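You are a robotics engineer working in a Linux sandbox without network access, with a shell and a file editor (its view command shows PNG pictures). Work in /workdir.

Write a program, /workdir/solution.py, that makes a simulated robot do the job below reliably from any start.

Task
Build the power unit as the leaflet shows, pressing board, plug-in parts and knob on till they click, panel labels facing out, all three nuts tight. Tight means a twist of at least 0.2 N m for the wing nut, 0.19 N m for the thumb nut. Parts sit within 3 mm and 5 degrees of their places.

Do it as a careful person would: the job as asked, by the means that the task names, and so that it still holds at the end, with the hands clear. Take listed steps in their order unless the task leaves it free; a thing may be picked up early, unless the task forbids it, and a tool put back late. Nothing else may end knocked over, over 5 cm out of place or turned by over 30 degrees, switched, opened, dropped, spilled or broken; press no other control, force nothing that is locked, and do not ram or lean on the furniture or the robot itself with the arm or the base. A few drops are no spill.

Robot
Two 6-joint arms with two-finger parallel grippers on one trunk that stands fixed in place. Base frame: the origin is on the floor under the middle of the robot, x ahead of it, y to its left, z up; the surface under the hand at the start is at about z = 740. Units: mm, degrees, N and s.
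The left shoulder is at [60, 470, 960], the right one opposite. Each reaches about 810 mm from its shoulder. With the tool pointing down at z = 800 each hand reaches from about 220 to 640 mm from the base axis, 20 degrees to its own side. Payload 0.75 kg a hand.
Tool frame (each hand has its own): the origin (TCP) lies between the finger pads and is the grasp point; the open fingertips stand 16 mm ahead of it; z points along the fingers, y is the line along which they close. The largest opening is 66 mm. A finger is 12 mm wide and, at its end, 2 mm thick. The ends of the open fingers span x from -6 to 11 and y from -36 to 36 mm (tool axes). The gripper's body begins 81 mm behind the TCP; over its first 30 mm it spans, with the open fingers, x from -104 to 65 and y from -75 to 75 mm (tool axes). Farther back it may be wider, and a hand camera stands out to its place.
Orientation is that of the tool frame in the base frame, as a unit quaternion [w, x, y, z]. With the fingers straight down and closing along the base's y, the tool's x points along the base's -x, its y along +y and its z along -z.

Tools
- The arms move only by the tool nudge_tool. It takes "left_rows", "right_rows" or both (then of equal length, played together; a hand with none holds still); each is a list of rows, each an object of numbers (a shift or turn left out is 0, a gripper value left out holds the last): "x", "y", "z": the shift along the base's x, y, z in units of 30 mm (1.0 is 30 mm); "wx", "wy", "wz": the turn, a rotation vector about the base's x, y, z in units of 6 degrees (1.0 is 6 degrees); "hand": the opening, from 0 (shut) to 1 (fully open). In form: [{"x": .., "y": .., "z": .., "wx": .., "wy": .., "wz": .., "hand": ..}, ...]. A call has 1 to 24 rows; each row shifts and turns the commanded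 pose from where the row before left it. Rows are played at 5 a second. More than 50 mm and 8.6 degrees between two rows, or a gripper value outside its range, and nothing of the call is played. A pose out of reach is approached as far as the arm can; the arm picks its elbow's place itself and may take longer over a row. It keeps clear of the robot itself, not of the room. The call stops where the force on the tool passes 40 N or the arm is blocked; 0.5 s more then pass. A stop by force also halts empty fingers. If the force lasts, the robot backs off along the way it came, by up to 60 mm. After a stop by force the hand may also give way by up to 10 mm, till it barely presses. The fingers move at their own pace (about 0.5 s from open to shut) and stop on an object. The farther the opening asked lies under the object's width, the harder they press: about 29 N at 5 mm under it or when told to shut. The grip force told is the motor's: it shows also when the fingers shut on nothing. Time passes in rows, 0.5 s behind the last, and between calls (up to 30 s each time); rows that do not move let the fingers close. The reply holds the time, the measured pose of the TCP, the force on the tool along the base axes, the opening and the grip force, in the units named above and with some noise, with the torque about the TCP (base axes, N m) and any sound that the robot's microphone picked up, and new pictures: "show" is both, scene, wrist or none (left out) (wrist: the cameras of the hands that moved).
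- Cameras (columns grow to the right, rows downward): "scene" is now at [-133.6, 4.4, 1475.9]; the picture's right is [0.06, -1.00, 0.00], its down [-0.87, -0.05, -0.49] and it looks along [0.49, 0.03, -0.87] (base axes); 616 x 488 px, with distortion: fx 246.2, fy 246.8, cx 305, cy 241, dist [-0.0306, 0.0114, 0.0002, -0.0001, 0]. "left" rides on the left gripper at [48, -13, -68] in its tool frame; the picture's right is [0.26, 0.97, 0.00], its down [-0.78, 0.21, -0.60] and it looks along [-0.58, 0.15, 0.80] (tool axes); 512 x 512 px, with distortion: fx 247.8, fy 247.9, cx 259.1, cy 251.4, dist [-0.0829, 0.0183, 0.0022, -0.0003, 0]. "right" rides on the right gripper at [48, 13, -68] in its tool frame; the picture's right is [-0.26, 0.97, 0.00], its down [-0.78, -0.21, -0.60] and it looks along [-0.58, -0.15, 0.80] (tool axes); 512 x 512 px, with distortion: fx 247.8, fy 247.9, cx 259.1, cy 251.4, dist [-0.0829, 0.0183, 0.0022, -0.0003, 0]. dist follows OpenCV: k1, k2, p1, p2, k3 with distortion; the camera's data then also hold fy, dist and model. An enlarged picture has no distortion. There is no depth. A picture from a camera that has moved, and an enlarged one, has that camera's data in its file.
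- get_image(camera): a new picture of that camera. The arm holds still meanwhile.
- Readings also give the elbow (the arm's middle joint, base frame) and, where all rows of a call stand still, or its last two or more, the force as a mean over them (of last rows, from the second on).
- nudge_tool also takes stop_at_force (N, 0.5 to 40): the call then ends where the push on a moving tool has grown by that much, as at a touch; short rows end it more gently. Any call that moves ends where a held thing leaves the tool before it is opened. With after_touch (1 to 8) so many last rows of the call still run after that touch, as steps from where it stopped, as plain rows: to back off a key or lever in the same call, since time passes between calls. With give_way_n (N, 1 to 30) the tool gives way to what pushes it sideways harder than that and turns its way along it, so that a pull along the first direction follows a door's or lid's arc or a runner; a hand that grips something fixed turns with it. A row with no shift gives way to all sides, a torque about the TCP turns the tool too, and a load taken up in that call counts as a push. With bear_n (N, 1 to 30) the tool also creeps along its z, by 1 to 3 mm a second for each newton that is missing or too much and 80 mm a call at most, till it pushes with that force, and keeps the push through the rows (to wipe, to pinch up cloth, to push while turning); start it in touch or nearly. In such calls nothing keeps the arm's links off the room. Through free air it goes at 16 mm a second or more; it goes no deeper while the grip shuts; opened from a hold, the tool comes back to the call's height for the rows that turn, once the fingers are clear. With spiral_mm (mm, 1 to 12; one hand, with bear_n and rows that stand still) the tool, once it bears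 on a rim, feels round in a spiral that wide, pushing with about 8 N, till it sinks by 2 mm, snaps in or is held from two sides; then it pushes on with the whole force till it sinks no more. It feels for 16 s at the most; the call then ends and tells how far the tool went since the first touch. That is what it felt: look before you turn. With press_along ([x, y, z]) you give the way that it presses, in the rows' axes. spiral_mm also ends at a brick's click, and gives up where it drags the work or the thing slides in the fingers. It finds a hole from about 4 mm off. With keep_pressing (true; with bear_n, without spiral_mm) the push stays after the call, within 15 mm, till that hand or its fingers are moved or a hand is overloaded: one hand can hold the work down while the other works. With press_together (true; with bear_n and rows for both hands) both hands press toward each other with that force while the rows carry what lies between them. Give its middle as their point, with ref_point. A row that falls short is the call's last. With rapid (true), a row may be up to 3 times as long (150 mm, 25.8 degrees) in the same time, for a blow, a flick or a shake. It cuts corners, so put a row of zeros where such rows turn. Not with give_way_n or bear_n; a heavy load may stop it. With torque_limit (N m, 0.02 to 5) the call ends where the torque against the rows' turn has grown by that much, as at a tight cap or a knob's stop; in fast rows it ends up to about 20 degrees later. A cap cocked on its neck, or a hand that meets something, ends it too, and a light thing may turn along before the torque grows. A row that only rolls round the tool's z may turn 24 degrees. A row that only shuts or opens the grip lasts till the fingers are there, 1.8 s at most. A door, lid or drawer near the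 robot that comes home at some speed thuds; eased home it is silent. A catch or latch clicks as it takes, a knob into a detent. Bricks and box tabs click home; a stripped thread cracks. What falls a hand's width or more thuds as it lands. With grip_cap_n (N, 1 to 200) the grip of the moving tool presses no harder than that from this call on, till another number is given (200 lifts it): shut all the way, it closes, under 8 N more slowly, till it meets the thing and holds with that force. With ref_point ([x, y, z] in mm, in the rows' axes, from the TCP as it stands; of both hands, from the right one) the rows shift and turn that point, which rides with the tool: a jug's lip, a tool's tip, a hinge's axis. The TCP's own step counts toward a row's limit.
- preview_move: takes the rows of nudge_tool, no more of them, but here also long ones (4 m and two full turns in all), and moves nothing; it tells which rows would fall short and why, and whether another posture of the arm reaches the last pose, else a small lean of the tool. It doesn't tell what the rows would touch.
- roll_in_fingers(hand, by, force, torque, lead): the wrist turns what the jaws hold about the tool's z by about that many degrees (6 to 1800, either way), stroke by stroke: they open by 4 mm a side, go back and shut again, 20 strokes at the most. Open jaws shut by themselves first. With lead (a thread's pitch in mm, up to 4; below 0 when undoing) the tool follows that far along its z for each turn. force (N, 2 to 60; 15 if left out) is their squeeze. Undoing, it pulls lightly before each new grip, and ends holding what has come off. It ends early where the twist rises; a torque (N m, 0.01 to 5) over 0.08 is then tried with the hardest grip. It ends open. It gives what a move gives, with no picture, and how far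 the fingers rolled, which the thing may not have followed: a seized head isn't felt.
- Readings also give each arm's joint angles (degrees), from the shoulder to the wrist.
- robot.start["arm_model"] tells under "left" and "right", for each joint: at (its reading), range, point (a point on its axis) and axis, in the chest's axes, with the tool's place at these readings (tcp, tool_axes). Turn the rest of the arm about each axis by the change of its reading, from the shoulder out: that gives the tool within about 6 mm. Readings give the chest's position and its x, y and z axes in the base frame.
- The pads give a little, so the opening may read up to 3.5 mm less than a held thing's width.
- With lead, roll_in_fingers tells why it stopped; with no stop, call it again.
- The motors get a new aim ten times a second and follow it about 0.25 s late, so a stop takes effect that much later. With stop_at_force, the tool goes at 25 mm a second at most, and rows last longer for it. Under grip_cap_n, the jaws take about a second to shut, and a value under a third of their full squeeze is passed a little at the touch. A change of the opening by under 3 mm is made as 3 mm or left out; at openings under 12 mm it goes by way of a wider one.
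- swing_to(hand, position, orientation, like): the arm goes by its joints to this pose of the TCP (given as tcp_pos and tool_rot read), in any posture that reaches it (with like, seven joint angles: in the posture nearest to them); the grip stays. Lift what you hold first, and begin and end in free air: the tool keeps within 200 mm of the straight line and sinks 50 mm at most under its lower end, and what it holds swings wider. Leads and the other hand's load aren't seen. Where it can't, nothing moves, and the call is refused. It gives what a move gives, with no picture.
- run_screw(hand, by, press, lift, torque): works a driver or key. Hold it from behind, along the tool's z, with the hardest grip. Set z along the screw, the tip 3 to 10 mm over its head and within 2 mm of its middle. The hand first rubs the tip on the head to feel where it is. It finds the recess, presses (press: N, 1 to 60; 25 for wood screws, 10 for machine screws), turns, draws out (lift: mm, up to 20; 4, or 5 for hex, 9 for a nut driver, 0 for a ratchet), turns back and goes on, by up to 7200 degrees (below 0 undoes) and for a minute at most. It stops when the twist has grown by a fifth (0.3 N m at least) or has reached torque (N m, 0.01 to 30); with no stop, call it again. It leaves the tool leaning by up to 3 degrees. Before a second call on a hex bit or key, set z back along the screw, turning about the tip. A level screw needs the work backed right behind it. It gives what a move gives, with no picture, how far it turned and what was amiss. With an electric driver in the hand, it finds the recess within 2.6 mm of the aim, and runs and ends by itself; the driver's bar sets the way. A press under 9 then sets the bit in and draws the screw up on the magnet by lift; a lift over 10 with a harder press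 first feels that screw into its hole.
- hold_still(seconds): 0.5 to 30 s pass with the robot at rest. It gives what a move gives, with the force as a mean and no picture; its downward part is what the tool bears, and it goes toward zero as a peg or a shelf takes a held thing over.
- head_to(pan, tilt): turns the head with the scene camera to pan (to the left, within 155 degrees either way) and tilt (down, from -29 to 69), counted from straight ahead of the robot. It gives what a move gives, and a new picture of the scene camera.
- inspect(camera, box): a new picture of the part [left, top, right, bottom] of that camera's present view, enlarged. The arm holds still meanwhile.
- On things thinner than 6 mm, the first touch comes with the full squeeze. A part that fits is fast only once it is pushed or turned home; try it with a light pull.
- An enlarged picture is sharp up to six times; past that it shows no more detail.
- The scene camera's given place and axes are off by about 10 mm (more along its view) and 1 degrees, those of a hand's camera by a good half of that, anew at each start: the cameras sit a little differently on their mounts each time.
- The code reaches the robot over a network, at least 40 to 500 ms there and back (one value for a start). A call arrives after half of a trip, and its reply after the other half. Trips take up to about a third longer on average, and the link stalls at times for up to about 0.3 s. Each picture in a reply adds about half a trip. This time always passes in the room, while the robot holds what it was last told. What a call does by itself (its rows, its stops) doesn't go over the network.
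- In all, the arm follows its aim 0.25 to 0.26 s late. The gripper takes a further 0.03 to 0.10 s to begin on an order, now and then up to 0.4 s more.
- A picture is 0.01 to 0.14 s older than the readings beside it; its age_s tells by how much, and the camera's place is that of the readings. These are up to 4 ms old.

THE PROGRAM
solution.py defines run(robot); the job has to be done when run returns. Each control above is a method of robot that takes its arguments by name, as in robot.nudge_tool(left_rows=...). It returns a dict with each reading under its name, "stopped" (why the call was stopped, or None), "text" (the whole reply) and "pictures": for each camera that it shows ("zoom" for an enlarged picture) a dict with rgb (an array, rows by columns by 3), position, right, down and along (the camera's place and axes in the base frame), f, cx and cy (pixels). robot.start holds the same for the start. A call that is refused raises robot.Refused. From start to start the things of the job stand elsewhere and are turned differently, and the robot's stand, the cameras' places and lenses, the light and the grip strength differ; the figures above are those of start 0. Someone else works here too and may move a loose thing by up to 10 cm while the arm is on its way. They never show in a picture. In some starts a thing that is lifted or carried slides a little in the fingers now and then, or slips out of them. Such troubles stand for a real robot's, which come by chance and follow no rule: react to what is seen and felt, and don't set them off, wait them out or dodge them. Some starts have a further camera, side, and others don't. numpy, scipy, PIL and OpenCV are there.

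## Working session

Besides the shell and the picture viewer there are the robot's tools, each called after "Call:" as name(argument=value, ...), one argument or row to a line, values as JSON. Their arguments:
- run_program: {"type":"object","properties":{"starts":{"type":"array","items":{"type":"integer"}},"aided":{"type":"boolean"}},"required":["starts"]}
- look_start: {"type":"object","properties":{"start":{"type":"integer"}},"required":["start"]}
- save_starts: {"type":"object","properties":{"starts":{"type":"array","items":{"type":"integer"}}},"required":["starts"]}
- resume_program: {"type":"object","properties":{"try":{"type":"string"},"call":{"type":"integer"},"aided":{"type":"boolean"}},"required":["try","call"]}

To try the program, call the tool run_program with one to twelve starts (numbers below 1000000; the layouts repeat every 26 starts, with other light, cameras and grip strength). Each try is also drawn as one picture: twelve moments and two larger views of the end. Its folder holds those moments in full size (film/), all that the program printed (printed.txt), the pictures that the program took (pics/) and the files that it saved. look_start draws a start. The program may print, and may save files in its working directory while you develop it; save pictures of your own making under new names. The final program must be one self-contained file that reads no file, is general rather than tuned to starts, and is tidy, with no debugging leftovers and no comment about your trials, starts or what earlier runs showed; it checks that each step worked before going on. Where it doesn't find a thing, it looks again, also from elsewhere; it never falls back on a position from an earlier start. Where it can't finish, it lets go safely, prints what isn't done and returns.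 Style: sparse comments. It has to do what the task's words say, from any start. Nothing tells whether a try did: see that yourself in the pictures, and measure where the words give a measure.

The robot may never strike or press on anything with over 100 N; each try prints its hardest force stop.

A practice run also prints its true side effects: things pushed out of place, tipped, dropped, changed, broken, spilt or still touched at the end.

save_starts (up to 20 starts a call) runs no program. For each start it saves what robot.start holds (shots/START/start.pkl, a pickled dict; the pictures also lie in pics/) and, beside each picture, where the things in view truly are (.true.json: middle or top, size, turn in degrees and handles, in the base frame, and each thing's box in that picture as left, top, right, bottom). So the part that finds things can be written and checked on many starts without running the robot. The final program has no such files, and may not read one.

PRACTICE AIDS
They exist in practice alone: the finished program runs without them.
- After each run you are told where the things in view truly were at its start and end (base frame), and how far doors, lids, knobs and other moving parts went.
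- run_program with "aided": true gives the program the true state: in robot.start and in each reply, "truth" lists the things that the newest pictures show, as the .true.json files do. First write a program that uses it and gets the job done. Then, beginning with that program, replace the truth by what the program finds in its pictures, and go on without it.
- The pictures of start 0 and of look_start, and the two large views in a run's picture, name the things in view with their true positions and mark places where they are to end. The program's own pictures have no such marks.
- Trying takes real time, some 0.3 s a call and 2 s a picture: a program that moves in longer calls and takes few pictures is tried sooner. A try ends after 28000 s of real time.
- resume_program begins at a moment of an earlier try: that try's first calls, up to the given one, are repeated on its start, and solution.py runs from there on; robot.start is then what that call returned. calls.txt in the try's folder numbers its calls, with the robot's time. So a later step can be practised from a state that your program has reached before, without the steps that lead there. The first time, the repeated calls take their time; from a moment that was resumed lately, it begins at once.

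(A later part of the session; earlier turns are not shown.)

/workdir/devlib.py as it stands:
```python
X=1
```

Call:
run_program(
  starts=[0,18,26],
  aided=true,
)

```text
start 0: the program ran to its end; ended at 37 s after 18 calls; force stops 0; side effects: none; picture: runs/006_start0/film.png
truly, at the start (base frame, mm): unit chassis middle [487.0, 263.0, 781.0], turned -96.0 degrees; white transformer seat middle [270.0, 414.0, 747.0], turned -168.0 degrees; ring transformer middle [315.0, 256.0, 755.0], turned -89.0 degrees; clamp disc middle [353.0, -60.0, 744.0], turned 168.0 degrees; case fan middle [296.0, -135.0, 765.0], turned -46.0 degrees; white front panel middle [490.0, 555.0, 775.0], turned -90.0 degrees; black rear panel middle [530.0, 555.0, 775.0], turned -90.0 degrees; unit lid middle [346.0, 636.0, 753.0], turned -79.0 degrees; main board middle [530.0, 7.0, 752.0], turned -87.0 degrees; blue capacitor middle [426.0, 49.0, 752.0], turned 85.0 degrees; blue capacitor middle [465.0, -241.0, 752.0], turned 132.0 degrees; yellow choke middle [353.0, -271.0, 751.0], turned 86.0 degrees; red relay middle [572.0, -174.0, 751.0], turned 159.0 degrees; black heat sink middle [398.0, -164.0, 756.0], turned 60.0 degrees; white fuse middle [276.0, 25.0, 755.0], turned -90.0 degrees; white fuse middle [312.0, 25.0, 755.0], turned -90.0 degrees
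truly, at the end (base frame, mm): unit chassis middle [487.0, 263.0, 781.0], turned -96.0 degrees; white transformer seat middle [270.0, 414.0, 747.0], turned -168.0 degrees; ring transformer middle [315.0, 256.0, 755.0], turned -89.0 degrees; clamp disc middle [353.0, -60.0, 744.0], turned 168.0 degrees; case fan middle [296.0, -135.0, 765.0], turned -46.0 degrees; white front panel middle [490.0, 555.0, 775.0], turned -90.0 degrees; black rear panel middle [530.0, 555.0, 775.0], turned -90.0 degrees; unit lid middle [346.0, 636.0, 753.0], turned -79.0 degrees; main board middle [530.0, 7.0, 752.0], turned -87.0 degrees; blue capacitor middle [426.0, 49.0, 752.0], turned 85.0 degrees; blue capacitor middle [465.0, -241.0, 752.0], turned 132.0 degrees; yellow choke middle [353.0, -271.0, 751.0], turned 86.0 degrees; red relay middle [572.0, -174.0, 751.0], turned 159.0 degrees; black heat sink middle [398.0, -164.0, 756.0], turned 60.0 degrees; white fuse middle [276.0, 25.0, 755.0], turned -90.0 degrees; white fuse middle [312.0, 25.0, 755.0], turned -90.0 degrees
/workdir/runs/006_start0 ['.link', 'solution.py', 'printed.txt', 'pics'] True 1798955694.720534 2
img 0.7929513454437256
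8 zoom 6.468461275100708 3.87 times; it has an f, cx and cy of its own dict_keys(['stopped', 'text', '3.87 times; it has an f, cx and cy of its own', 'truth', 'pictures'])
hold 20 9.193565368652344
24 rows 3.044905424118042 32.3
5 calls 3.090930938720703 36.8 1798955719.3280268

start 18: the program ran to its end; ended at 36 s after 18 calls; force stops 0; side effects: none; picture: runs/006_start18/film.png
truly, at the start (base frame, mm): unit chassis middle [485.0, 267.0, 781.0], turned -83.0 degrees; white transformer seat middle [249.0, 358.0, 747.0], turned 154.0 degrees; ring transformer middle [286.0, 263.0, 755.0], turned -88.0 degrees; clamp disc middle [205.0, -28.0, 744.0], turned 129.0 degrees; case fan middle [617.0, -126.0, 765.0], turned 140.0 degrees; white front panel middle [490.0, 555.0, 775.0], turned -90.0 degrees; black rear panel middle [530.0, 555.0, 775.0], turned -90.0 degrees; unit lid middle [332.0, 626.0, 753.0], turned 112.0 degrees; main board middle [491.0, 15.0, 752.0], turned -84.0 degrees; blue capacitor middle [303.0, 119.0, 752.0], turned -13.0 degrees; blue capacitor middle [371.0, 19.0, 752.0], turned -64.0 degrees; yellow choke middle [543.0, -244.0, 751.0], turned -172.0 degrees; red relay middle [304.0, -66.0, 751.0], turned -142.0 degrees; black heat sink middle [600.0, 26.0, 756.0], turned -86.0 degrees; white fuse middle [276.0, 25.0, 755.0], turned -90.0 degrees; white fuse middle [312.0, 25.0, 755.0], turned -90.0 degrees
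truly, at the end (base frame, mm): unit chassis middle [485.0, 267.0, 781.0], turned -83.0 degrees; white transformer seat middle [249.0, 358.0, 747.0], turned 154.0 degrees; ring transformer middle [286.0, 263.0, 755.0], turned -88.0 degrees; clamp disc middle [205.0, -28.0, 744.0], turned 129.0 degrees; case fan middle [617.0, -126.0, 765.0], turned 140.0 degrees; white front panel middle [490.0, 555.0, 775.0], turned -90.0 degrees; black rear panel middle [530.0, 555.0, 775.0], turned -90.0 degrees; unit lid middle [332.0, 626.0, 753.0], turned 112.0 degrees; main board middle [491.0, 15.0, 752.0], turned -84.0 degrees; blue capacitor middle [303.0, 119.0, 752.0], turned -13.0 degrees; blue capacitor middle [371.0, 19.0, 752.0], turned -64.0 degrees; yellow choke middle [543.0, -244.0, 751.0], turned -172.0 degrees; red relay middle [304.0, -66.0, 751.0], turned -142.0 degrees; black heat sink middle [600.0, 26.0, 756.0], turned -86.0 degrees; white fuse middle [276.0, 25.0, 755.0], turned -90.0 degrees; white fuse middle [312.0, 25.0, 755.0], turned -90.0 degrees
/workdir/runs/006_start18 ['.link', 'solution.py', 'printed.txt', 'pics'] True 1798955692.0458968 2
img 0.7691590785980225
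8 zoom 5.19176173210144 3.87 times; it has an f, cx and cy of its own dict_keys(['stopped', 'text', '3.87 times; it has an f, cx and cy of its own', 'truth', 'pictures'])
hold 20 10.079653978347778
24 rows 2.9884815216064453 31.4
5 calls 2.8609373569488525 35.6 1798955715.9585495

start 26: the program ran to its end; ended at 39 s after 18 calls; force stops 0; side effects: none; picture: runs/006_start26/film.png
truly, at the start (base frame, mm): unit chassis middle [486.0, 263.0, 781.0], turned -96.0 degrees; white transformer seat middle [269.0, 414.0, 747.0], turned -168.0 degrees; ring transformer middle [315.0, 256.0, 755.0], turned -89.0 degrees; clamp disc middle [353.0, -60.0, 744.0], turned 168.0 degrees; case fan middle [296.0, -135.0, 765.0], turned -46.0 degrees; white front panel middle [490.0, 555.0, 775.0], turned -90.0 degrees; black rear panel middle [530.0, 555.0, 775.0], turned -90.0 degrees; unit lid middle [346.0, 636.0, 753.0], turned -79.0 degrees; main board middle [530.0, 7.0, 752.0], turned -87.0 degrees; blue capacitor middle [426.0, 49.0, 752.0], turned 85.0 degrees; blue capacitor middle [465.0, -240.0, 752.0], turned 132.0 degrees; yellow choke middle [353.0, -271.0, 751.0], turned 86.0 degrees; red relay middle [572.0, -174.0, 751.0], turned 159.0 degrees; black heat sink middle [398.0, -164.0, 756.0], turned 60.0 degrees; white fuse middle [276.0, 25.0, 755.0], turned -90.0 degrees; white fuse middle [312.0, 25.0, 755.0], turned -90.0 degrees
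truly, at the end (base frame, mm): unit chassis middle [486.0, 263.0, 781.0], turned -96.0 degrees; white transformer seat middle [269.0, 414.0, 747.0], turned -168.0 degrees; ring transformer middle [315.0, 256.0, 755.0], turned -89.0 degrees; clamp disc middle [353.0, -60.0, 744.0], turned 168.0 degrees; case fan middle [296.0, -135.0, 765.0], turned -46.0 degrees; white front panel middle [490.0, 555.0, 775.0], turned -90.0 degrees; black rear panel middle [530.0, 555.0, 775.0], turned -90.0 degrees; unit lid middle [346.0, 636.0, 753.0], turned -79.0 degrees; main board middle [530.0, 7.0, 752.0], turned -87.0 degrees; blue capacitor middle [426.0, 49.0, 752.0], turned 85.0 degrees; blue capacitor middle [465.0, -240.0, 752.0], turned 132.0 degrees; yellow choke middle [353.0, -271.0, 751.0], turned 86.0 degrees; red relay middle [572.0, -174.0, 751.0], turned 159.0 degrees; black heat sink middle [398.0, -164.0, 756.0], turned 60.0 degrees; white fuse middle [276.0, 25.0, 755.0], turned -90.0 degrees; white fuse middle [312.0, 25.0, 755.0], turned -90.0 degrees
/workdir/runs/006_start26 ['.link', 'solution.py', 'printed.txt', 'pics'] True 1798955691.7520604 2
img 0.7910442352294922
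8 zoom 6.438727855682373 3.87 times; it has an f, cx and cy of its own dict_keys(['stopped', 'text', '3.87 times; it has an f, cx and cy of its own', 'truth', 'pictures'])
hold 20 9.538286447525024
24 rows 3.1131105422973633 33.7
5 calls 3.2635385990142822 38.7 1798955717.0479832
```

```bash
cd /workdir; df -h /workdir /tmp | cat; python3 -c "
import json,glob,cv2,numpy as np
F=1100
W=np.zeros((1300,2300,3),np.uint8)
for f in sorted(glob.glob('runs/006_start18/pics/*zoom.json')):
    j=json.load(open(f)); im=cv2.imread(f[:-4]+'png')
    s=F/j['f']
    M=np.array([[s,0,1200-s*j['cx']],[0,s,1250-s*j['cy']]])
    w=cv2.warpAffine(im,M,(2300,1300)); m=cv2.warpAffine(np.ones(im.shape[:2],np.uint8),M,(2300,1300),flags=0)
    m=cv2.erode(m,np.ones((5,5)))
    W[m>0]=w[m>0]
W=W[::-1,::-1]
cv2.imwrite('pics/leaf2.png',W[600:,200:2200])
"
```

```text
Filesystem      Size  Used Avail Use% Mounted on
/dev/vda        252G  1.6G   80G   2% /
/dev/vda        252G  1.6G   80G   2% /
```

View /workdir/pics/leaf2.png

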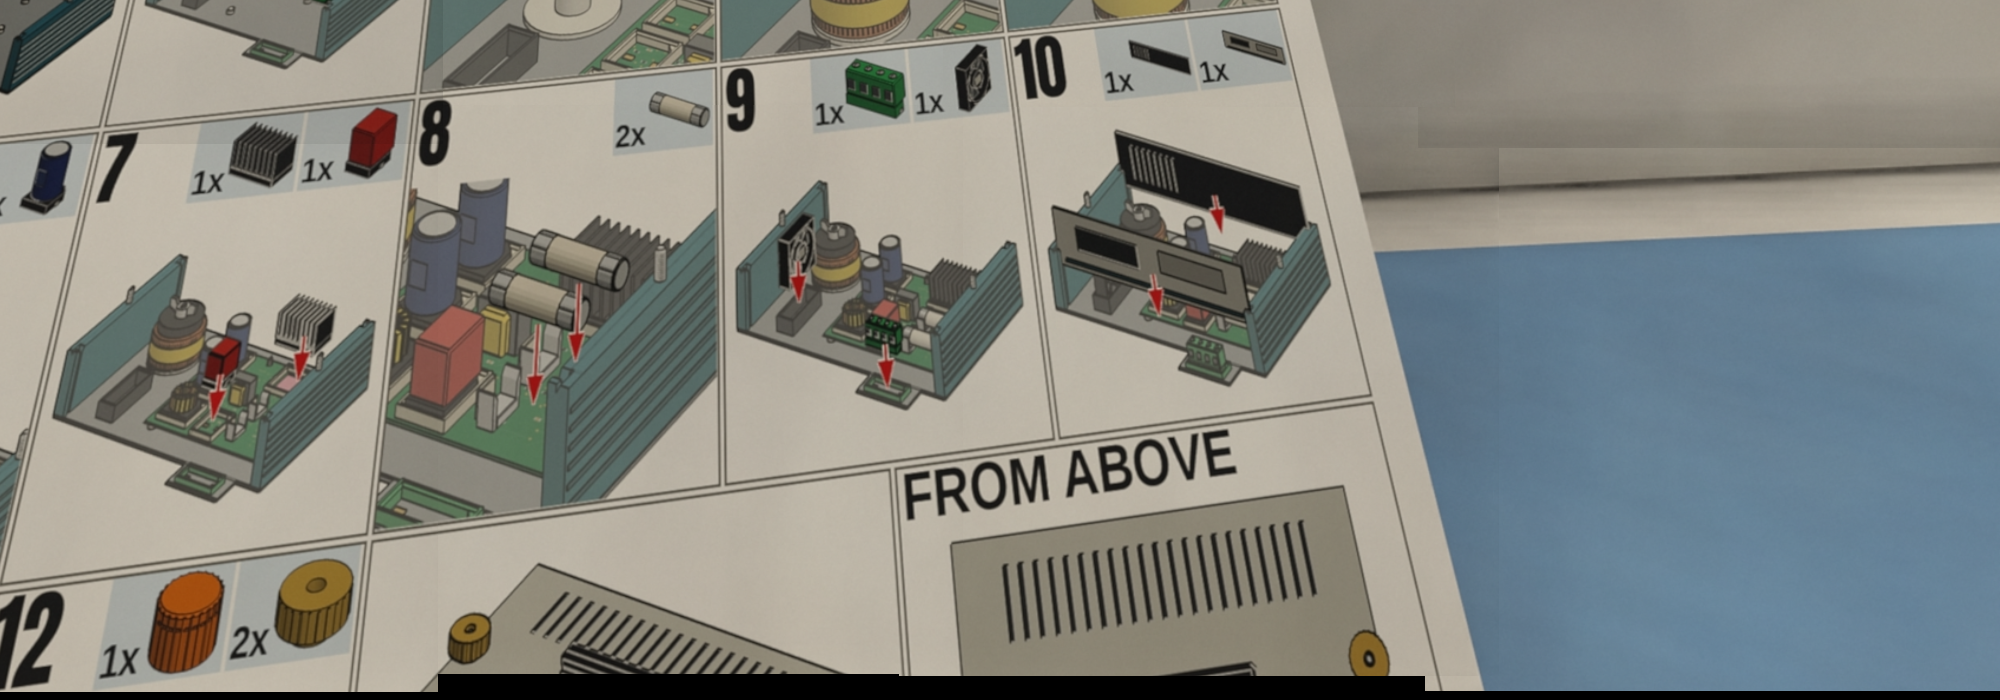

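```bash
cd /workdir && python3 -c "
import json,glob,cv2,numpy as np
F=900
W=np.zeros((1100,1900,3),np.uint8)
for f in sorted(glob.glob('runs/006_start18/pics/*zoom.json')):
    j=json.load(open(f)); im=cv2.imread(f[:-4]+'png')
    s=F/j['f']
    M=np.array([[s,0,980-s*j['cx']],[0,s,1020-s*j['cy']]])
    w=cv2.warpAffine(im,M,(1900,1100)); m=cv2.warpAffine(np.ones(im.shape[:2],np.uint8),M,(1900,1100),flags=0)
    m=cv2.erode(m,np.ones((5,5)))
    W[m>0]=w[m>0]
W=W[::-1,::-1]
cv2.imwrite('pics/leaf2.png',W[170:600,200:1300])
"
```

```text
(no output)
```

View /workdir/pics/leaf2.png

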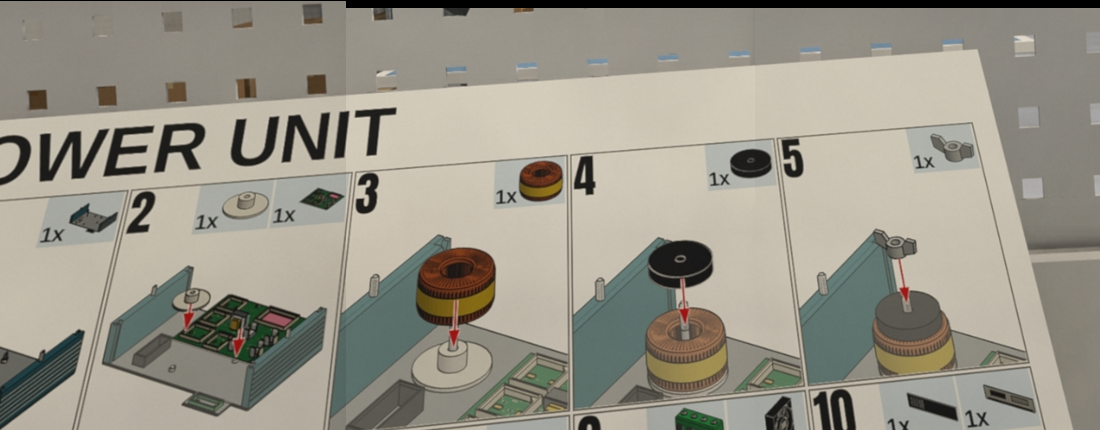

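```bash
cd /workdir && rm devlib.py && mkdir -p dev
cat > dev/kin0.py <<'E'
import numpy as np
from scipy.spatial.transform import Rotation as Ro
def rv(v): return Ro.from_rotvec(v).as_matrix()
def quat(R):
    x,y,z,w=Ro.from_matrix(R).as_quat(); return [float(w),float(x),float(y),float(z)]
def rot(q): return Ro.from_quat([q[1],q[2],q[3],q[0]]).as_matrix()
def fk(m,q,chest=(0,0,960.)):
    R=np.eye(3);t=np.zeros(3)
    for i in (0,1,3,4,5,6):
        a=np.array(m['axis'][i]);a=a/np.linalg.norm(a);p=np.array(m['point'][i])
        Ri=rv(a*np.radians(q[i]-m['at'][i]))
        t=t+R@(p-Ri@p);R=R@Ri
    return R@np.array(m['tool_axes']).T, R@np.array(m['tcp'])+t+chest
E
python3 -c "
import sys;sys.path.insert(0,'dev')
from kin0 import *
import pickle
np.set_printoptions(precision=3,suppress=True)
for s in (0,5):
  d=pickle.load(open(f'shots/{s}/start.pkl','rb'))
  for h in ('left','right'):
    m=d['arm_model'][h]
    R=np.eye(3);t=np.zeros(3)
    for i in (0,1,3,4,5,6):
        a=np.array(m['axis'][i]);p=np.array(m['point'][i])
        print(i,R@a,R@p+t)
        Ri=rv(a*np.radians(0-m['at'][i])); t=t+R@(p-Ri@p);R=R@Ri
    print(fk(m,[0]*7))
    R,p=fk(m,m['at']); print(R-rot(d[h+'_tool_rot']))
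    e=[]
    for s2 in range(28):
        d2=pickle.load(open(f'shots/{s2}/start.pkl','rb'))
        R,p=fk(m,d2[h+'_joint angles']); e.append(p-d2[h+'_tcp_pos'])
    print(np.mean(e,0),np.std(e,0))
" | head -60
cat > solution.py <<'E'
import sys; sys.path.insert(0,'/workdir/dev')
from kin0 import *
import pickle
def run(robot):
    log=[]
    def L(tag,r):
        log.append((tag,{k:v for k,v in r.items() if k not in('pictures','truth')}))
    L('swing',robot.swing_to(hand='left',position=[420,200,950],orientation=[0,0,1,0]))
    for i in range(3): L('zero',robot.nudge_tool(left_rows=[{'x':0}]))
    L('hold',robot.hold_still(seconds=5))
    for ax in 'xyz':
        L(ax+'+30',robot.nudge_tool(left_rows=[{ax:.25}]*4))
        L('zero',robot.nudge_tool(left_rows=[{'x':0}]))
        L(ax+'-30',robot.nudge_tool(left_rows=[{ax:-.25}]*4))
        L('hold',robot.hold_still(seconds=3))
        for i in range(10): L(ax+'+1',robot.nudge_tool(left_rows=[{ax:1/30}]))
        for i in range(10): L(ax+'-1',robot.nudge_tool(left_rows=[{ax:-1/30}]))
    for ax in ('wx','wy','wz'):
        for i in range(6): L(ax+'+1',robot.nudge_tool(left_rows=[{ax:1/6}]))
        for i in range(6): L(ax+'-1',robot.nudge_tool(left_rows=[{ax:-1/6}]))
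    r=robot.preview_move(left_rows=[{'x':1},{'x':10}]); log.append(('prev',r))
    pickle.dump(log,open('log.pkl','wb'))
E
```

```text
0 [ 0.  0. -1.] [ 60.  470.  -48.1]
1 [-0.  1.  0.] [ 60. 470.   0.]
3 [-0.  1. -0.] [119.568 469.99  299.969]
4 [ 0.  0. -1.] [119.52  470.015 499.917]
5 [ 0.  1. -0.] [119.459 469.978 599.984]
6 [ 0. -0. -1.] [119.473 470.02  704.801]
(array([[ 1.   ,  0.001, -0.001],
       [-0.001,  1.   ,  0.   ],
       [ 0.001, -0.   ,  1.   ]]), array([ 119.477,  470.014, 1759.716]))
[[-0.     0.    -0.001]
 [ 0.     0.    -0.001]
 [ 0.001 -0.001  0.   ]]
[-0.108  0.059 -0.004] [0.229 0.217 0.261]
0 [0. 0. 1.] [  60. -470.  -48.]
1 [0. 1. 0.] [  60. -470.   -0.]
3 [ 0.  1. -0.] [ 119.488 -470.001  299.976]
4 [-0. -0.  1.] [ 119.43  -470.041  500.001]
5 [0. 1. 0.] [ 119.492 -469.988  600.094]
6 [-0. -0.  1.] [ 119.511 -470.025  704.811]
(array([[ 1.   , -0.001, -0.001],
       [ 0.001,  1.   , -0.   ],
       [ 0.001, -0.   ,  1.   ]]), array([ 119.482, -469.987, 1759.824]))
[[ 0.     0.    -0.001]
 [ 0.    -0.     0.   ]
 [ 0.001  0.     0.   ]]
[ 0.06   0.065 -0.002] [0.208 0.261 0.254]
0 [ 0.  0. -1.] [ 60. 470. -48.]
1 [-0.  1.  0.] [ 60. 470.   0.]
3 [-0.  1. -0.] [119.58  469.987 299.994]
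4 [-0. -0. -1.] [119.564 469.965 499.925]
5 [-0.  1. -0.] [119.556 470.001 599.993]
6 [ 0.  0. -1.] [119.543 470.007 704.707]
(array([[ 1.   ,  0.001, -0.001],
       [-0.001,  1.   , -0.   ],
       [ 0.001,  0.   ,  1.   ]]), array([ 119.499,  470.031, 1759.72 ]))
[[-0.    -0.001  0.001]
 [-0.001  0.    -0.001]
 [-0.001 -0.001 -0.   ]]
[-0.064  0.08  -0.036] [0.229 0.218 0.261]
0 [0. 0. 1.] [  60.  -470.   -48.1]
1 [0. 1. 0.] [  60. -470.    0.]
3 [0. 1. 0.] [ 119.569 -470.042  300.021]
4 [0. 0. 1.] [ 119.58  -469.97   499.976]
5 [ 0.  1. -0.] [ 119.642 -469.952  600.017]
6 [0. 0. 1.] [ 119.689 -469.981  704.731]
(array([[ 1.   , -0.001, -0.001],
       [ 0.001,  1.   ,  0.   ],
       [ 0.001,  0.   ,  1.   ]]), array([ 119.636, -469.949, 1759.743]))
[[-0.    -0.001 -0.001]
 [-0.001  0.     0.   ]
 [ 0.001 -0.    -0.   ]]
[-0.028  0.024  0.011] [0.209 0.262 0.249]
```

Call:
run_program(
  starts=[0],
  aided=true,
)

```text
start 0: the program ran to its end; ended at 120 s after 114 calls; force stops 0; side effects: none; picture: runs/007_start0/film.png
truly, at the start (base frame, mm): unit chassis middle [487.0, 263.0, 781.0], turned -96.0 degrees; white transformer seat middle [270.0, 414.0, 747.0], turned -168.0 degrees; ring transformer middle [315.0, 256.0, 755.0], turned -89.0 degrees; clamp disc middle [353.0, -60.0, 744.0], turned 168.0 degrees; case fan middle [296.0, -135.0, 765.0], turned -46.0 degrees; white front panel middle [490.0, 555.0, 775.0], turned -90.0 degrees; black rear panel middle [530.0, 555.0, 775.0], turned -90.0 degrees; unit lid middle [346.0, 636.0, 753.0], turned -79.0 degrees; main board middle [530.0, 7.0, 752.0], turned -87.0 degrees; blue capacitor middle [426.0, 49.0, 752.0], turned 85.0 degrees; blue capacitor middle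 [465.0, -241.0, 752.0], turned 132.0 degrees; yellow choke middle [353.0, -271.0, 751.0], turned 86.0 degrees; red relay middle [572.0, -174.0, 751.0], turned 159.0 degrees; black heat sink middle [398.0, -164.0, 756.0], turned 60.0 degrees; white fuse middle [276.0, 25.0, 755.0], turned -90.0 degrees; white fuse middle [312.0, 25.0, 755.0], turned -90.0 degrees
truly, at the end (base frame, mm): unit chassis middle [487.0, 263.0, 781.0], turned -96.0 degrees; white transformer seat middle [270.0, 414.0, 747.0], turned -168.0 degrees; ring transformer middle [315.0, 256.0, 755.0], turned -89.0 degrees; clamp disc middle [353.0, -60.0, 744.0], turned 168.0 degrees; case fan middle [296.0, -135.0, 765.0], turned -46.0 degrees; white front panel middle [490.0, 555.0, 775.0], turned -90.0 degrees; black rear panel middle [530.0, 555.0, 775.0], turned -90.0 degrees; unit lid middle [346.0, 636.0, 753.0], turned -79.0 degrees; main board middle [530.0, 7.0, 752.0], turned -87.0 degrees; blue capacitor middle [426.0, 49.0, 752.0], turned 85.0 degrees; blue capacitor middle [465.0, -241.0, 752.0], turned 132.0 degrees; yellow choke middle [353.0, -271.0, 751.0], turned 86.0 degrees; red relay middle [572.0, -174.0, 751.0], turned 159.0 degrees; black heat sink middle [398.0, -164.0, 756.0], turned 60.0 degrees; white fuse middle [276.0, 25.0, 755.0], turned -90.0 degrees; white fuse middle [312.0, 25.0, 755.0], turned -90.0 degrees
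```

```bash
cd /workdir && python3 -c "
import sys;sys.path.insert(0,'dev')
from kin0 import *
import pickle
np.set_printoptions(precision=1,suppress=True,linewidth=200)
log=pickle.load(open('runs/007_start0/log.pkl','rb'))
D=np.diag([-1,1,-1])
for i,(t,r) in enumerate(log[:-1]):
    if 29<=i<53 and i%2: continue
    if i>77 and i%2: continue
    print(t,np.array(r['left_tcp_pos'])-[420,200,950],np.degrees(Ro.from_matrix(rot(r['left_tool_rot'])@D).as_rotvec()),r['left_ft_force'])
print(log[-1]); print(log[4][1]['text'][-300:],log[4][1].keys())
"
```

```text
swing [ 0.1  1.4 -1.5] [0.2 0.5 0.2] [1.4, -0.7, 3.6]
zero [-0.1  1.2 -2.6] [0.2 0.5 0.1] [2.3, -1.0, 3.4]
zero [-0.1  1.2 -2.6] [0.2 0.5 0.1] [1.8, -1.1, 3.6]
zero [-0.1  1.2 -2.6] [0.2 0.5 0.1] [2.0, -0.9, 3.5]
hold [-0.1  1.2 -2.7] [0.2 0.5 0.1] [1.8, -0.2, 2.8]
x+30 [25.5  1.  -6.8] [ 0.5  0.8 -0.2] [-9.4, 6.3, -2.2]
zero [25.6  0.9 -6.7] [ 0.5  0.8 -0.2] [-9.7, 5.9, -2.2]
x-30 [  0.2   1.8 -13.7] [ 1.1  1.6 -0.2] [10.8, -7.4, 0.6]
hold [  0.    1.9 -13.9] [ 1.1  1.6 -0.1] [10.9, -7.4, 0.2]
x+1 [  0.1   1.8 -13.9] [ 1.1  1.6 -0.1] [9.5, -7.1, -0.4]
x+1 [  0.1   1.8 -13.9] [ 1.1  1.6 -0.1] [4.6, -3.7, -0.4]
x+1 [  0.1   1.9 -13.9] [ 1.1  1.6 -0.1] [-1.4, 0.4, -2.9]
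x+1 [  0.    1.9 -13.9] [ 1.1  1.6 -0.1] [-3.8, 2.0, -4.3]
x+1 [  1.1   1.1 -12.9] [ 0.9  1.4 -0.2] [-4.5, 2.7, -3.9]
x+1 [  1.4   0.9 -12.1] [ 0.9  1.3 -0.2] [-5.4, 3.6, -3.6]
x+1 [ 3.3  1.2 -9.8] [ 0.7  1.1 -0.2] [-7.4, 4.3, -3.1]
x+1 [ 3.5  1.4 -9.8] [ 0.7  1.1 -0.2] [-6.1, 3.7, -3.7]
x+1 [ 4.6  1.3 -8.7] [ 0.6  1.  -0.2] [-7.4, 5.5, -1.9]
x+1 [ 6.1  1.9 -7.4] [ 0.5  0.8 -0.1] [-9.3, 5.8, -2.2]
x-1 [ 6.1  1.9 -7.4] [ 0.5  0.8 -0.1] [-5.8, 3.8, -0.5]
x-1 [ 6.1  1.9 -7.4] [ 0.5  0.8 -0.1] [-1.3, 1.5, 0.2]
x-1 [ 6.1  1.8 -7.4] [ 0.5  0.8 -0.1] [2.2, -1.1, 1.1]
x-1 [ 6.2  1.8 -7.3] [ 0.5  0.8 -0.1] [4.5, -3.1, 1.4]
x-1 [ 6.3  1.7 -7.3] [ 0.5  0.8 -0.1] [5.5, -3.2, 3.1]
x-1 [ 4.2  1.4 -9.6] [ 0.7  1.  -0.1] [7.1, -4.0, 2.0]
x-1 [  3.2   1.3 -10.2] [ 0.7  1.1 -0.1] [7.5, -4.9, 1.9]
x-1 [  1.9   1.7 -12.3] [ 0.9  1.3 -0.1] [8.5, -6.6, 1.6]
x-1 [  0.1   0.9 -13.5] [ 1.   1.5 -0.1] [9.7, -7.1, 1.0]
x-1 [ -0.1   0.6 -13.5] [ 1.   1.5 -0.1] [9.9, -6.9, -0.1]
zero [ -2.2  29.7 -13.9] [ 1.   1.5 -0.2] [9.2, -6.5, -1.4]
hold [-2.9  3.1 -6.7] [ 0.5  0.8 -0.2] [-8.5, 6.3, -2.5]
y+1 [-2.9  3.1 -6.9] [ 0.5  0.8 -0.2] [-4.9, 3.0, 0.2]
y+1 [-2.5  3.6 -6.9] [ 0.5  0.8 -0.2] [-1.2, 0.1, 1.0]
y+1 [-1.2  5.4 -7.2] [ 0.5  0.8 -0.2] [5.5, -4.4, 2.9]
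y+1 [-1.1  7.2 -8.4] [ 0.6  1.  -0.2] [6.6, -5.1, 1.9]
y+1 [ -0.9   9.8 -10.6] [ 0.8  1.3 -0.1] [6.8, -5.3, 1.2]
y-1 [ -0.9   9.7 -10.6] [ 0.7  1.  -0.1] [4.5, -2.9, 0.2]
y-1 [ -1.6   8.4 -10.6] [ 0.7  1.  -0.1] [-1.5, 0.6, -2.3]
y-1 [ -2.7   7.5 -10.4] [ 0.8  1.1 -0.1] [-4.7, 4.0, -3.8]
y-1 [-3.   5.  -8.7] [ 0.6  1.  -0.1] [-7.5, 4.6, -3.1]
y-1 [-2.7  2.8 -7.1] [ 0.5  0.8 -0.2] [-7.5, 6.7, -1.6]
z+30 [-2.2  1.8 14.3] [ 1.1  1.7 -0.1] [-2.0, 2.0, -4.0]
zero [-2.5  1.6 14.4] [ 1.1  1.7 -0.1] [-2.4, 0.9, -4.9]
z-30 [-0.8  0.2 -2.5] [ 0.3  0.5 -0.2] [1.9, -0.9, 4.0]
hold [-0.7  0.2 -2.5] [ 0.2  0.3 -0.2] [2.6, -2.3, 3.4]
z+1 [-0.7  0.2 -2.5] [ 0.2  0.3 -0.2] [0.6, -0.7, 2.6]
z+1 [-0.7  0.2 -2.5] [ 0.2  0.3 -0.2] [0.9, 0.1, 1.4]
z+1 [-0.9  0.4 -2.5] [ 0.3  0.5 -0.2] [-1.2, 0.8, 1.1]
z+1 [-1.6  0.8 -2.5] [ 0.3  0.7 -0.2] [-3.7, 3.0, -1.2]
z+1 [-1.6  0.8 -2.5] [ 0.3  0.7 -0.2] [-3.2, 2.3, 0.2]
z+1 [-2.8  1.5 -2.5] [ 0.6  1.  -0.2] [-7.4, 5.6, -2.4]
z+1 [-2.9  1.5 -2.5] [ 0.6  1.  -0.2] [-6.7, 5.7, -1.9]
z+1 [-3.3  1.9 -2. ] [ 0.8  1.1 -0.2] [-6.0, 4.4, -3.1]
z+1 [-3.1  2.1 -0.9] [ 0.8  1.1 -0.2] [-5.2, 3.5, -3.5]
z+1 [-3.   2.  -0.5] [ 0.8  1.1 -0.2] [-5.5, 4.0, -3.3]
z-1 [-3.   2.  -0.5] [ 0.8  1.1 -0.2] [-2.4, 2.9, -1.9]
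z-1 [-3.   2.  -0.5] [ 0.8  1.1 -0.2] [-1.0, 0.6, 0.1]
z-1 [-2.6  1.6 -0.5] [ 0.7  1.  -0.2] [0.1, -0.9, 0.8]
z-1 [-2.3  1.4 -0.6] [ 0.6  0.9 -0.2] [-1.6, 0.6, 0.4]
z-1 [-1.6  0.7 -0.5] [ 0.6  0.8 -0.2] [0.0, -0.9, 1.7]
z-1 [-1.   0.5 -0.5] [ 0.5  0.6 -0.2] [3.8, -2.9, 2.2]
z-1 [-1.1  0.3 -1.3] [ 0.3  0.6 -0.2] [2.6, -2.6, 3.2]
z-1 [-1.2  0.4 -1.8] [ 0.3  0.5 -0.2] [3.3, -2.1, 2.6]
z-1 [-1.4  0.4 -2.5] [ 0.3  0.6 -0.2] [3.8, -1.8, 2.9]
z-1 [-1.6  0.6 -3.8] [ 0.3  0.5 -0.2] [3.0, -2.2, 3.4]
wx+1 [-2.   3.3 -6.7] [ 1.3  1.  -0.2] [-7.5, 5.5, -1.9]
wx+1 [-2.1  3.2 -6.5] [ 2.5  0.9 -0.1] [-9.2, 6.2, -1.9]
wx+1 [-3.8  2.6 -7.5] [4.6 0.8 0. ] [-8.1, 7.1, -2.4]
wx+1 [-2.3  2.8 -6.2] [6.7 1.1 0. ] [-8.6, 7.3, -2.0]
wx-1 [ -1.9  -0.5 -11.5] [5.2 1.1 0. ] [9.3, -8.4, 0.6]
wx-1 [ -1.3  -0.5 -14. ] [ 3.4  1.6 -0.1] [10.3, -8.6, -0.1]
wx-1 [ -2.   -0.3 -13.8] [ 1.6  1.4 -0.2] [10.3, -8.8, 0.2]
wy+1 [ -3.7   1.9 -10.6] [ 1.1  3.1 -0.1] [-5.8, 4.2, -3.0]
wy+1 [-3.7  1.5 -7. ] [ 0.8  4.5 -0.2] [-9.0, 5.0, -2.0]
wy+1 [-3.9  1.3 -6.6] [ 0.8  6.8 -0.2] [-8.8, 6.4, -1.6]
wy-1 [ -1.    1.7 -13.2] [0.8 5.5 0. ] [9.8, -6.7, 1.3]
wy-1 [ -0.5   1.4 -13.8] [1.1 3.8 0. ] [9.7, -7.2, -0.4]
wy-1 [ -0.6   0.6 -14.4] [1.1 2.1 0.2] [9.9, -8.0, 0.4]
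wz+1 [ -1.4   0.8 -14.7] [1.  1.7 1.8] [8.4, -5.9, -0.8]
wz+1 [ -1.4   1.2 -14.7] [1.3 1.7 3.9] [7.7, -5.1, -2.1]
wz+1 [ -1.6   1.  -14.5] [1.3 1.7 5.7] [4.1, -3.5, -2.2]
wz-1 [ -1.8   1.2 -14.8] [1.1 1.6 4.1] [10.7, -8.5, 0.7]
wz-1 [ -2.    1.4 -14.7] [1.1 1.7 2.2] [3.6, -2.2, -2.0]
wz-1 [ -1.7   1.4 -14.2] [1.1 1.6 0.1] [5.7, -4.8, -2.0]
('prev', {'stopped': None, 'text': 'left hand would fall short: row 2 (row 2: the arm is stretched; short by 183.0 mm and 0.0 degrees; no clear posture reaches the last pose from here)', 'left hand would fall short': 'row 2 (row 2: the arm is stretched; short by 183.0 mm and 0.0 degrees; no clear posture reaches the last pose from here)', 'truth': [{'name': 'unit chassis', 'centre': [487.0, 263.0, 781.0], 'size': [264.0, 192.0, 83.0], 'yaw': -96.0, 'tilt': 0, 'foot_top_z': [740.0, 823.0]}, {'name': 'white transformer seat', 'centre': [270.0, 414.0, 747.0], 'size': [54.0, 54.0, 15.0], 'yaw': -168.0, 'tilt': 0, 'foot_top_z': [740.0, 755.0]}, {'name': 'ring transformer', 'centre': [315.0, 256.0, 755.0], 'size': [54.0, 54.0, 30.0], 'yaw': -89.0, 'tilt': 0, 'foot_top_z': [740.0, 770.0]}, {'name': 'clamp disc', 'centre': [353.0, -60.0, 744.0], 'size': [46.0, 46.0, 9.0], 'yaw': 168.0, 'tilt': 0, 'foot_top_z': [740.0, 749.0]}, {'name': 'case fan', 'centre': [296.0, -135.0, 765.0], 'size': [15.0, 50.0, 50.0], 'yaw': -46.0, 'tilt': 0, 'foot_top_z': [740.0, 790.0]}, {'name': 'white front panel', 'centre': [490.0, 555.0, 775.0], 'size': [248.0, 2.0, 61.0], 'yaw': -90.0, 'tilt': 0, 'foot_top_z': [744.0, 805.0]}, {'name': 'black rear panel', 'centre': [530.0, 555.0, 775.0], 'size': [248.0, 2.0, 61.0], 'yaw': -90.0, 'tilt': 0, 'foot_top_z': [744.0, 805.0]}, {'name': 'unit lid', 'centre': [346.0, 636.0, 753.0], 'size': [268.0, 164.0, 26.0], 'yaw': -79.0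, 'tilt': 0, 'foot_top_z': [740.0, 766.0]}, {'name': 'main board', 'centre': [530.0, 7.0, 752.0], 'size': [150.0, 124.0, 24.0], 'yaw': -87.0, 'tilt': 0, 'foot_top_z': [740.0, 764.0]}, {'name': 'blue capacitor', 'centre': [426.0, 49.0, 752.0], 'size': [26.0, 26.0, 43.0], 'yaw': 85.0, 'tilt': 92, 'foot_top_z': [739.0, 766.0]}, {'name': 'blue capacitor', 'centre': [465.0, -241.0, 752.0], 'size': [26.0, 26.0, 43.0], 'yaw': 132.0, 'tilt': 92, 'foot_top_z': [739.0, 766.0]}, {'name': 'yellow choke', 'centre': [353.0, -271.0, 751.0], 'size': [32.0, 28.0, 21.0], 'yaw': 86.0, 'tilt': 0, 'foot_top_z': [740.0, 761.0]}, {'name': 'red relay', 'centre': [572.0, -174.0, 751.0], 'size': [22.0, 30.0, 32.0], 'yaw': 159.0, 'tilt': 91, 'foot_top_z': [739.0, 762.0]}, {'name': 'black heat sink', 'centre': [398.0, -164.0, 756.0], 'size': [50.0, 30.0, 32.0], 'yaw': 60.0, 'tilt': 0, 'foot_top_z': [740.0, 772.0]}, {'name': 'white fuse', 'centre': [276.0, 25.0, 755.0], 'size': [51.0, 14.0, 14.0], 'yaw': -90.0, 'tilt': 9, 'foot_top_z': [747.0, 763.0]}, {'name': 'white fuse', 'centre': [312.0, 25.0, 755.0], 'size': [51.0, 14.0, 14.0], 'yaw': -90.0, 'tilt': 9, 'foot_top_z': [747.0, 763.0]}], 'pictures': {}})
wrist_torque: [0.15, -0.04, 0.01]
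right_width: 66.1
right_grasp_force: 0.1
right_joint angles: [42.8, 15.9, 0.0, 81.1, -0.1, 84.1, 42.6]
right_elbow: [161.9, -375.0, 1231.9]
chest position: [0.1, -0.1, 960.1]
chest axes: [[1.0, 0.0, 0.0], [0.0, 1.0, 0.0], [0.0, 0.0, 1.0]]
head pan, tilt: [3.4, 60.5] dict_keys(['stopped', 'text', 'time', 'left_tcp_pos', 'left_tool_rot', 'left_ft_force', 'left_mean force', 'left_wrist_torque', 'left_width', 'left_grasp_force', 'left_joint angles', 'left_elbow', 'right_tcp_pos', 'right_tool_rot', 'right_ft_force', 'right_mean force', 'right_wrist_torque', 'right_width', 'right_grasp_force', 'right_joint angles', 'right_elbow', 'chest position', 'chest axes', 'head pan, tilt'])
```

```bash
cd /workdir && cat >> dev/kin0.py <<'E'
SH={'left':np.array([60.,470,960]),'right':np.array([60.,-470,960])}
def rx(a): c,s=np.cos(a),np.sin(a); return np.array([[1,0,0],[0,c,-s],[0,s,c]])
def ry(a): c,s=np.cos(a),np.sin(a); return np.array([[c,0,s],[0,1,0],[-s,0,c]])
def rz(a): c,s=np.cos(a),np.sin(a); return np.array([[c,-s,0],[s,c,0],[0,0,1]])
LINK=[np.zeros(3),np.array([59.55,0,300]),np.array([0,0,200.]),np.array([0,0,100.]),np.array([0,0,104.75]),np.array([0,0,95.])]
def FK(h,q,jac=False):
    R=np.eye(3);p=SH[h].copy();A=[];P=[]
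    for i,(f,k) in enumerate(((rz,2),(ry,1),(ry,1),(rz,2),(ry,1),(rz,2))):
        A.append(R[:,k]);P.append(p);R=R@f(q[i]);p=p+R@LINK[i]
    if jac: return R,p,np.array([np.r_[np.cross(a,p-o),a] for a,o in zip(A,P)]).T
    return R,p
def IK(h,R,p):
    w=p-199.75*R[:,2]-SH[h]
    q0=np.arctan2(w[1],w[0]);r=np.hypot(w[0],w[1]);d=np.linalg.norm(w)
    a=np.hypot(59.55,300);b=300;o=np.arctan2(59.55,300)
    c=(d*d-a*a-b*b)/(2*a*b)
    if abs(c)>1: return None
    e=np.arccos(c);q1=np.arctan2(r,w[2])-np.arctan2(b*np.sin(e),a+b*np.cos(e))-o;q2=e+o
    M=(rz(q0)@ry(q1+q2)).T@R
    q4=np.arccos(M[2,2]);q3=np.arctan2(M[1,2],M[0,2]);q5=np.arctan2(M[2,1],-M[2,0])
    return np.array([q0,q1,q2,q3,q4,q5])
E
python3 -c "
import sys;sys.path.insert(0,'dev')
from kin0 import *
import pickle,re
np.set_printoptions(precision=2,suppress=True,linewidth=200)
log=pickle.load(open('runs/007_start0/log.pkl','rb'))
D=np.diag([-1.,1,-1]);R=D.copy();p=np.array([420,200,950.])
E=[];T=[]
for i,(t,r) in enumerate(log[:-1]):
    m=re.match(r'(w?)([xyz])([+-]\d+)',t)
    if m:
        v=np.eye(3)['xyz'.index(m[2])]*int(m[3])
        if m[1]: R=rv(np.radians(v))@R
        else: p=p+v
    qc=IK('left',R,p);q=IK('left',rot(r['left_tool_rot']),np.array(r['left_tcp_pos']))
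    J=FK('left',q,1)[2]
    tau=-J.T@np.r_[np.array(r['left_ft_force'])/1000,r['left_wrist_torque']]
    E.append(qc-q);T.append(tau)
    if i<14 or 'z+' in t and i<66 or '30' in t or i>100 and i%3==0: print(t,np.degrees(qc-q),tau)
print(np.degrees(q),r['left_joint angles'])
E=np.array(E);T=np.array(T)
for j in range(6):
    k=np.polyfit(E[:,j],T[:,j],1);print(j,k,np.std(T[:,j]-np.polyval(k,E[:,j])),np.degrees([E[:,j].min(),E[:,j].max()]))
"
```

```text
swing [-0.19 -0.26  0.11  0.09 -0.35  0.02] [-0.08  1.45  1.28 -0.04  0.12 -0.04]
zero [-0.16 -0.31 -0.04  0.09 -0.16 -0.06] [-0.25  1.3   1.39 -0.17  0.23 -0.01]
zero [-0.16 -0.31 -0.04  0.09 -0.16 -0.06] [-0.12  1.42  1.39 -0.09  0.19  0.03]
zero [-0.16 -0.31 -0.04  0.09 -0.16 -0.06] [-0.21  1.36  1.36 -0.11  0.18  0.  ]
hold [-0.16 -0.31 -0.05  0.09 -0.14 -0.06] [-0.42  1.    0.96 -0.19  0.03  0.01]
x+30 [ 0.18 -0.07 -1.22  0.08  0.37 -0.07] [ 0.11 -0.97 -3.37 -0.03 -2.   -0.01]
zero [ 0.18 -0.1  -1.16  0.08  0.33 -0.07] [ 0.34 -0.97 -3.37  0.1  -2.    0.  ]
x-30 [-0.21 -1.82  0.11  0.04 -0.26 -0.45] [-0.23  0.37  3.62 -0.11  2.4   0.  ]
hold [-0.21 -1.79  0.02  0.04 -0.21 -0.33] [-0.24  0.16  3.51 -0.14  2.39 -0.02]
x+1 [-0.13 -1.66 -0.17  0.04 -0.14 -0.26] [ 0.06 -0.14  2.97 -0.05  2.13 -0.05]
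x+1 [-0.06 -1.51 -0.41  0.04 -0.05 -0.18] [ 0.1  -0.18  1.4   0.02  1.04  0.  ]
x+1 [ 0.01 -1.34 -0.66  0.04  0.04 -0.11] [ 0.24 -1.27 -1.13  0.07 -0.18 -0.01]
x+1 [ 0.09 -1.17 -0.93  0.04  0.13 -0.03] [ 0.28 -1.86 -2.23  0.1  -0.64  0.02]
x+1 [ 0.15 -1.01 -0.98  0.08  0.34 -0.1 ] [ 0.24 -1.65 -2.34  0.1  -0.79 -0.  ]
y+30 [ 0.17 -1.71 -0.25  0.04  0.05  0.05] [ 0.4   0.06  3.23  0.16  2.15 -0.01]
y-30 [-0.15 -0.14 -1.19  0.11  0.41 -0.41] [-0.07 -0.89 -3.11 -0.07 -1.73 -0.02]
z+30 [-0.06 -1.4  -0.93  0.11  0.26 -0.2 ] [-0.15 -1.59 -1.68 -0.14 -0.34 -0.03]
z-30 [ 0.04 -0.35  0.06 -0.   -0.27 -0.19] [-0.17  1.6   1.49 -0.12  0.18 -0.02]
z+1 [ 0.02 -0.31 -0.21  0.02  0.11 -0.21] [ 0.1   1.11  0.92  0.01  0.1  -0.01]
z+1 [ 0.02 -0.36 -0.34  0.02  0.28 -0.21] [-0.27  0.81  0.76 -0.15  0.31 -0.01]
z+1 [ 0.03 -0.46 -0.38 -0.    0.26 -0.2 ] [ 0.01  0.71  0.16 -0.   -0.06  0.03]
z+1 [-0.02 -0.47 -0.55  0.14  0.27 -0.28] [-0.11 -0.38 -1.43 -0.05 -0.73  0.03]
z+1 [-0.02 -0.51 -0.68  0.14  0.44 -0.28] [ 0.02  0.28 -0.77  0.01 -0.54  0.02]
z+1 [-0.01 -0.57 -0.8   0.16  0.2  -0.28] [-0.02 -0.95 -2.98 -0.04 -1.6   0.01]
z+1 [-0.   -0.6  -0.95  0.16  0.38 -0.27] [-0.22 -0.71 -2.7  -0.13 -1.5  -0.02]
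z+1 [ 0.04 -0.66 -0.95  0.05  0.22 -0.2 ] [ 0.03 -1.27 -2.71 -0.02 -1.26  0.01]
z+1 [ 0.   -0.66 -0.93  0.04  0.2  -0.24] [ 0.17 -1.43 -2.5   0.05 -1.03 -0.03]
wz+1 [-0.08 -1.76 -0.19  0.24 -0.05 -0.31] [-0.14 -0.03  2.74  0.01  2.13 -0.01]
wz+1 [-0.06 -1.75 -0.16  0.21 -0.15 -0.18] [-0.08  0.3   3.6  -0.1   2.41 -0.01]
wz-1 [-0.04 -1.64 -0.39  0.12  0.06  0.06] [ 0.2   0.46  3.85 -0.01  2.53 -0.03]
wz-1 [-0.08 -1.64 -0.38  0.12 -0.2   0.38] [-0.05 -1.18 -0.06  0.09  0.71  0.03]
[-36.84  21.63  84.13  -0.05  76.21 -36.94] [36.8, 21.6, 0.0, 84.2, 0.1, 76.2, 36.8]
0 [52.49  0.03] 0.19616904857520978 [-0.36  0.38]
1 [-4.91 -0.24] 0.8886640725857533 [-2.11  0.01]
2 [284.06   2.59] 1.0013285650793708 [-1.44  0.43]
3 [ 0.29 -0.01] 0.0945594947447414 [-0.46  0.41]
4 [-226.35    0.47] 1.0846764671858922 [-0.65  0.72]
5 [2.16 0.  ] 0.02423961029140952 [-0.68  0.46]
```

```bash
cd /workdir && cat > dev/t1.py <<'E'
import sys;sys.path.insert(0,'dev')
from kin0 import *
import pickle,re
np.set_printoptions(precision=2,suppress=True,linewidth=200)
log=pickle.load(open('runs/007_start0/log.pkl','rb'))
D=np.diag([-1.,1,-1]);R=D.copy();p=np.array([420,200,950.])
A=[];B=[];A2=[];B2=[];EE=[]
for i,(t,r) in enumerate(log[:-1]):
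    m=re.match(r'(w?)([xyz])([+-]\d+)',t)
    if m:
        v=np.eye(3)['xyz'.index(m[2])]*int(m[3])
        if m[1]: R=rv(np.radians(v))@R
        else: p=p+v
    qc=IK('left',R,p);q=IK('left',rot(r['left_tool_rot']),np.array(r['left_tcp_pos']))
    J=FK('left',q,1)[2]
    P=-np.linalg.pinv(J[:3].T/1000)
    A.append(np.c_[P*(qc-q),P[:,[1,2]]]);B.append(r['left_ft_force'])
    A2.append(np.r_[qc-q,1]);B2.append(rz(-q[0])@r['left_wrist_torque'])
A=np.vstack(A);B=np.ravel(B)
k=np.linalg.lstsq(A,B,rcond=None)[0];print(k,np.std(A@k-B))
A=np.array(A2);B=np.array(B2)
k=np.linalg.lstsq(A,B,rcond=None)[0];print(k.T,np.std(A@k-B,0),np.std(B,0))
E
python3 dev/t1.py
```

```text
[ 71.09 114.59 542.    38.13 321.65  -0.     1.74   4.65] 1.8788001922114397
[[  8.51   0.69   1.87  -9.31   2.61  -6.72   0.03]
 [  3.48   3.84  24.83 -10.83   2.61  -9.55   0.27]
 [  0.2    0.38   1.22   2.9    1.54   3.74   0.02]] [0.04 0.12 0.02] [0.05 0.2  0.03]
```

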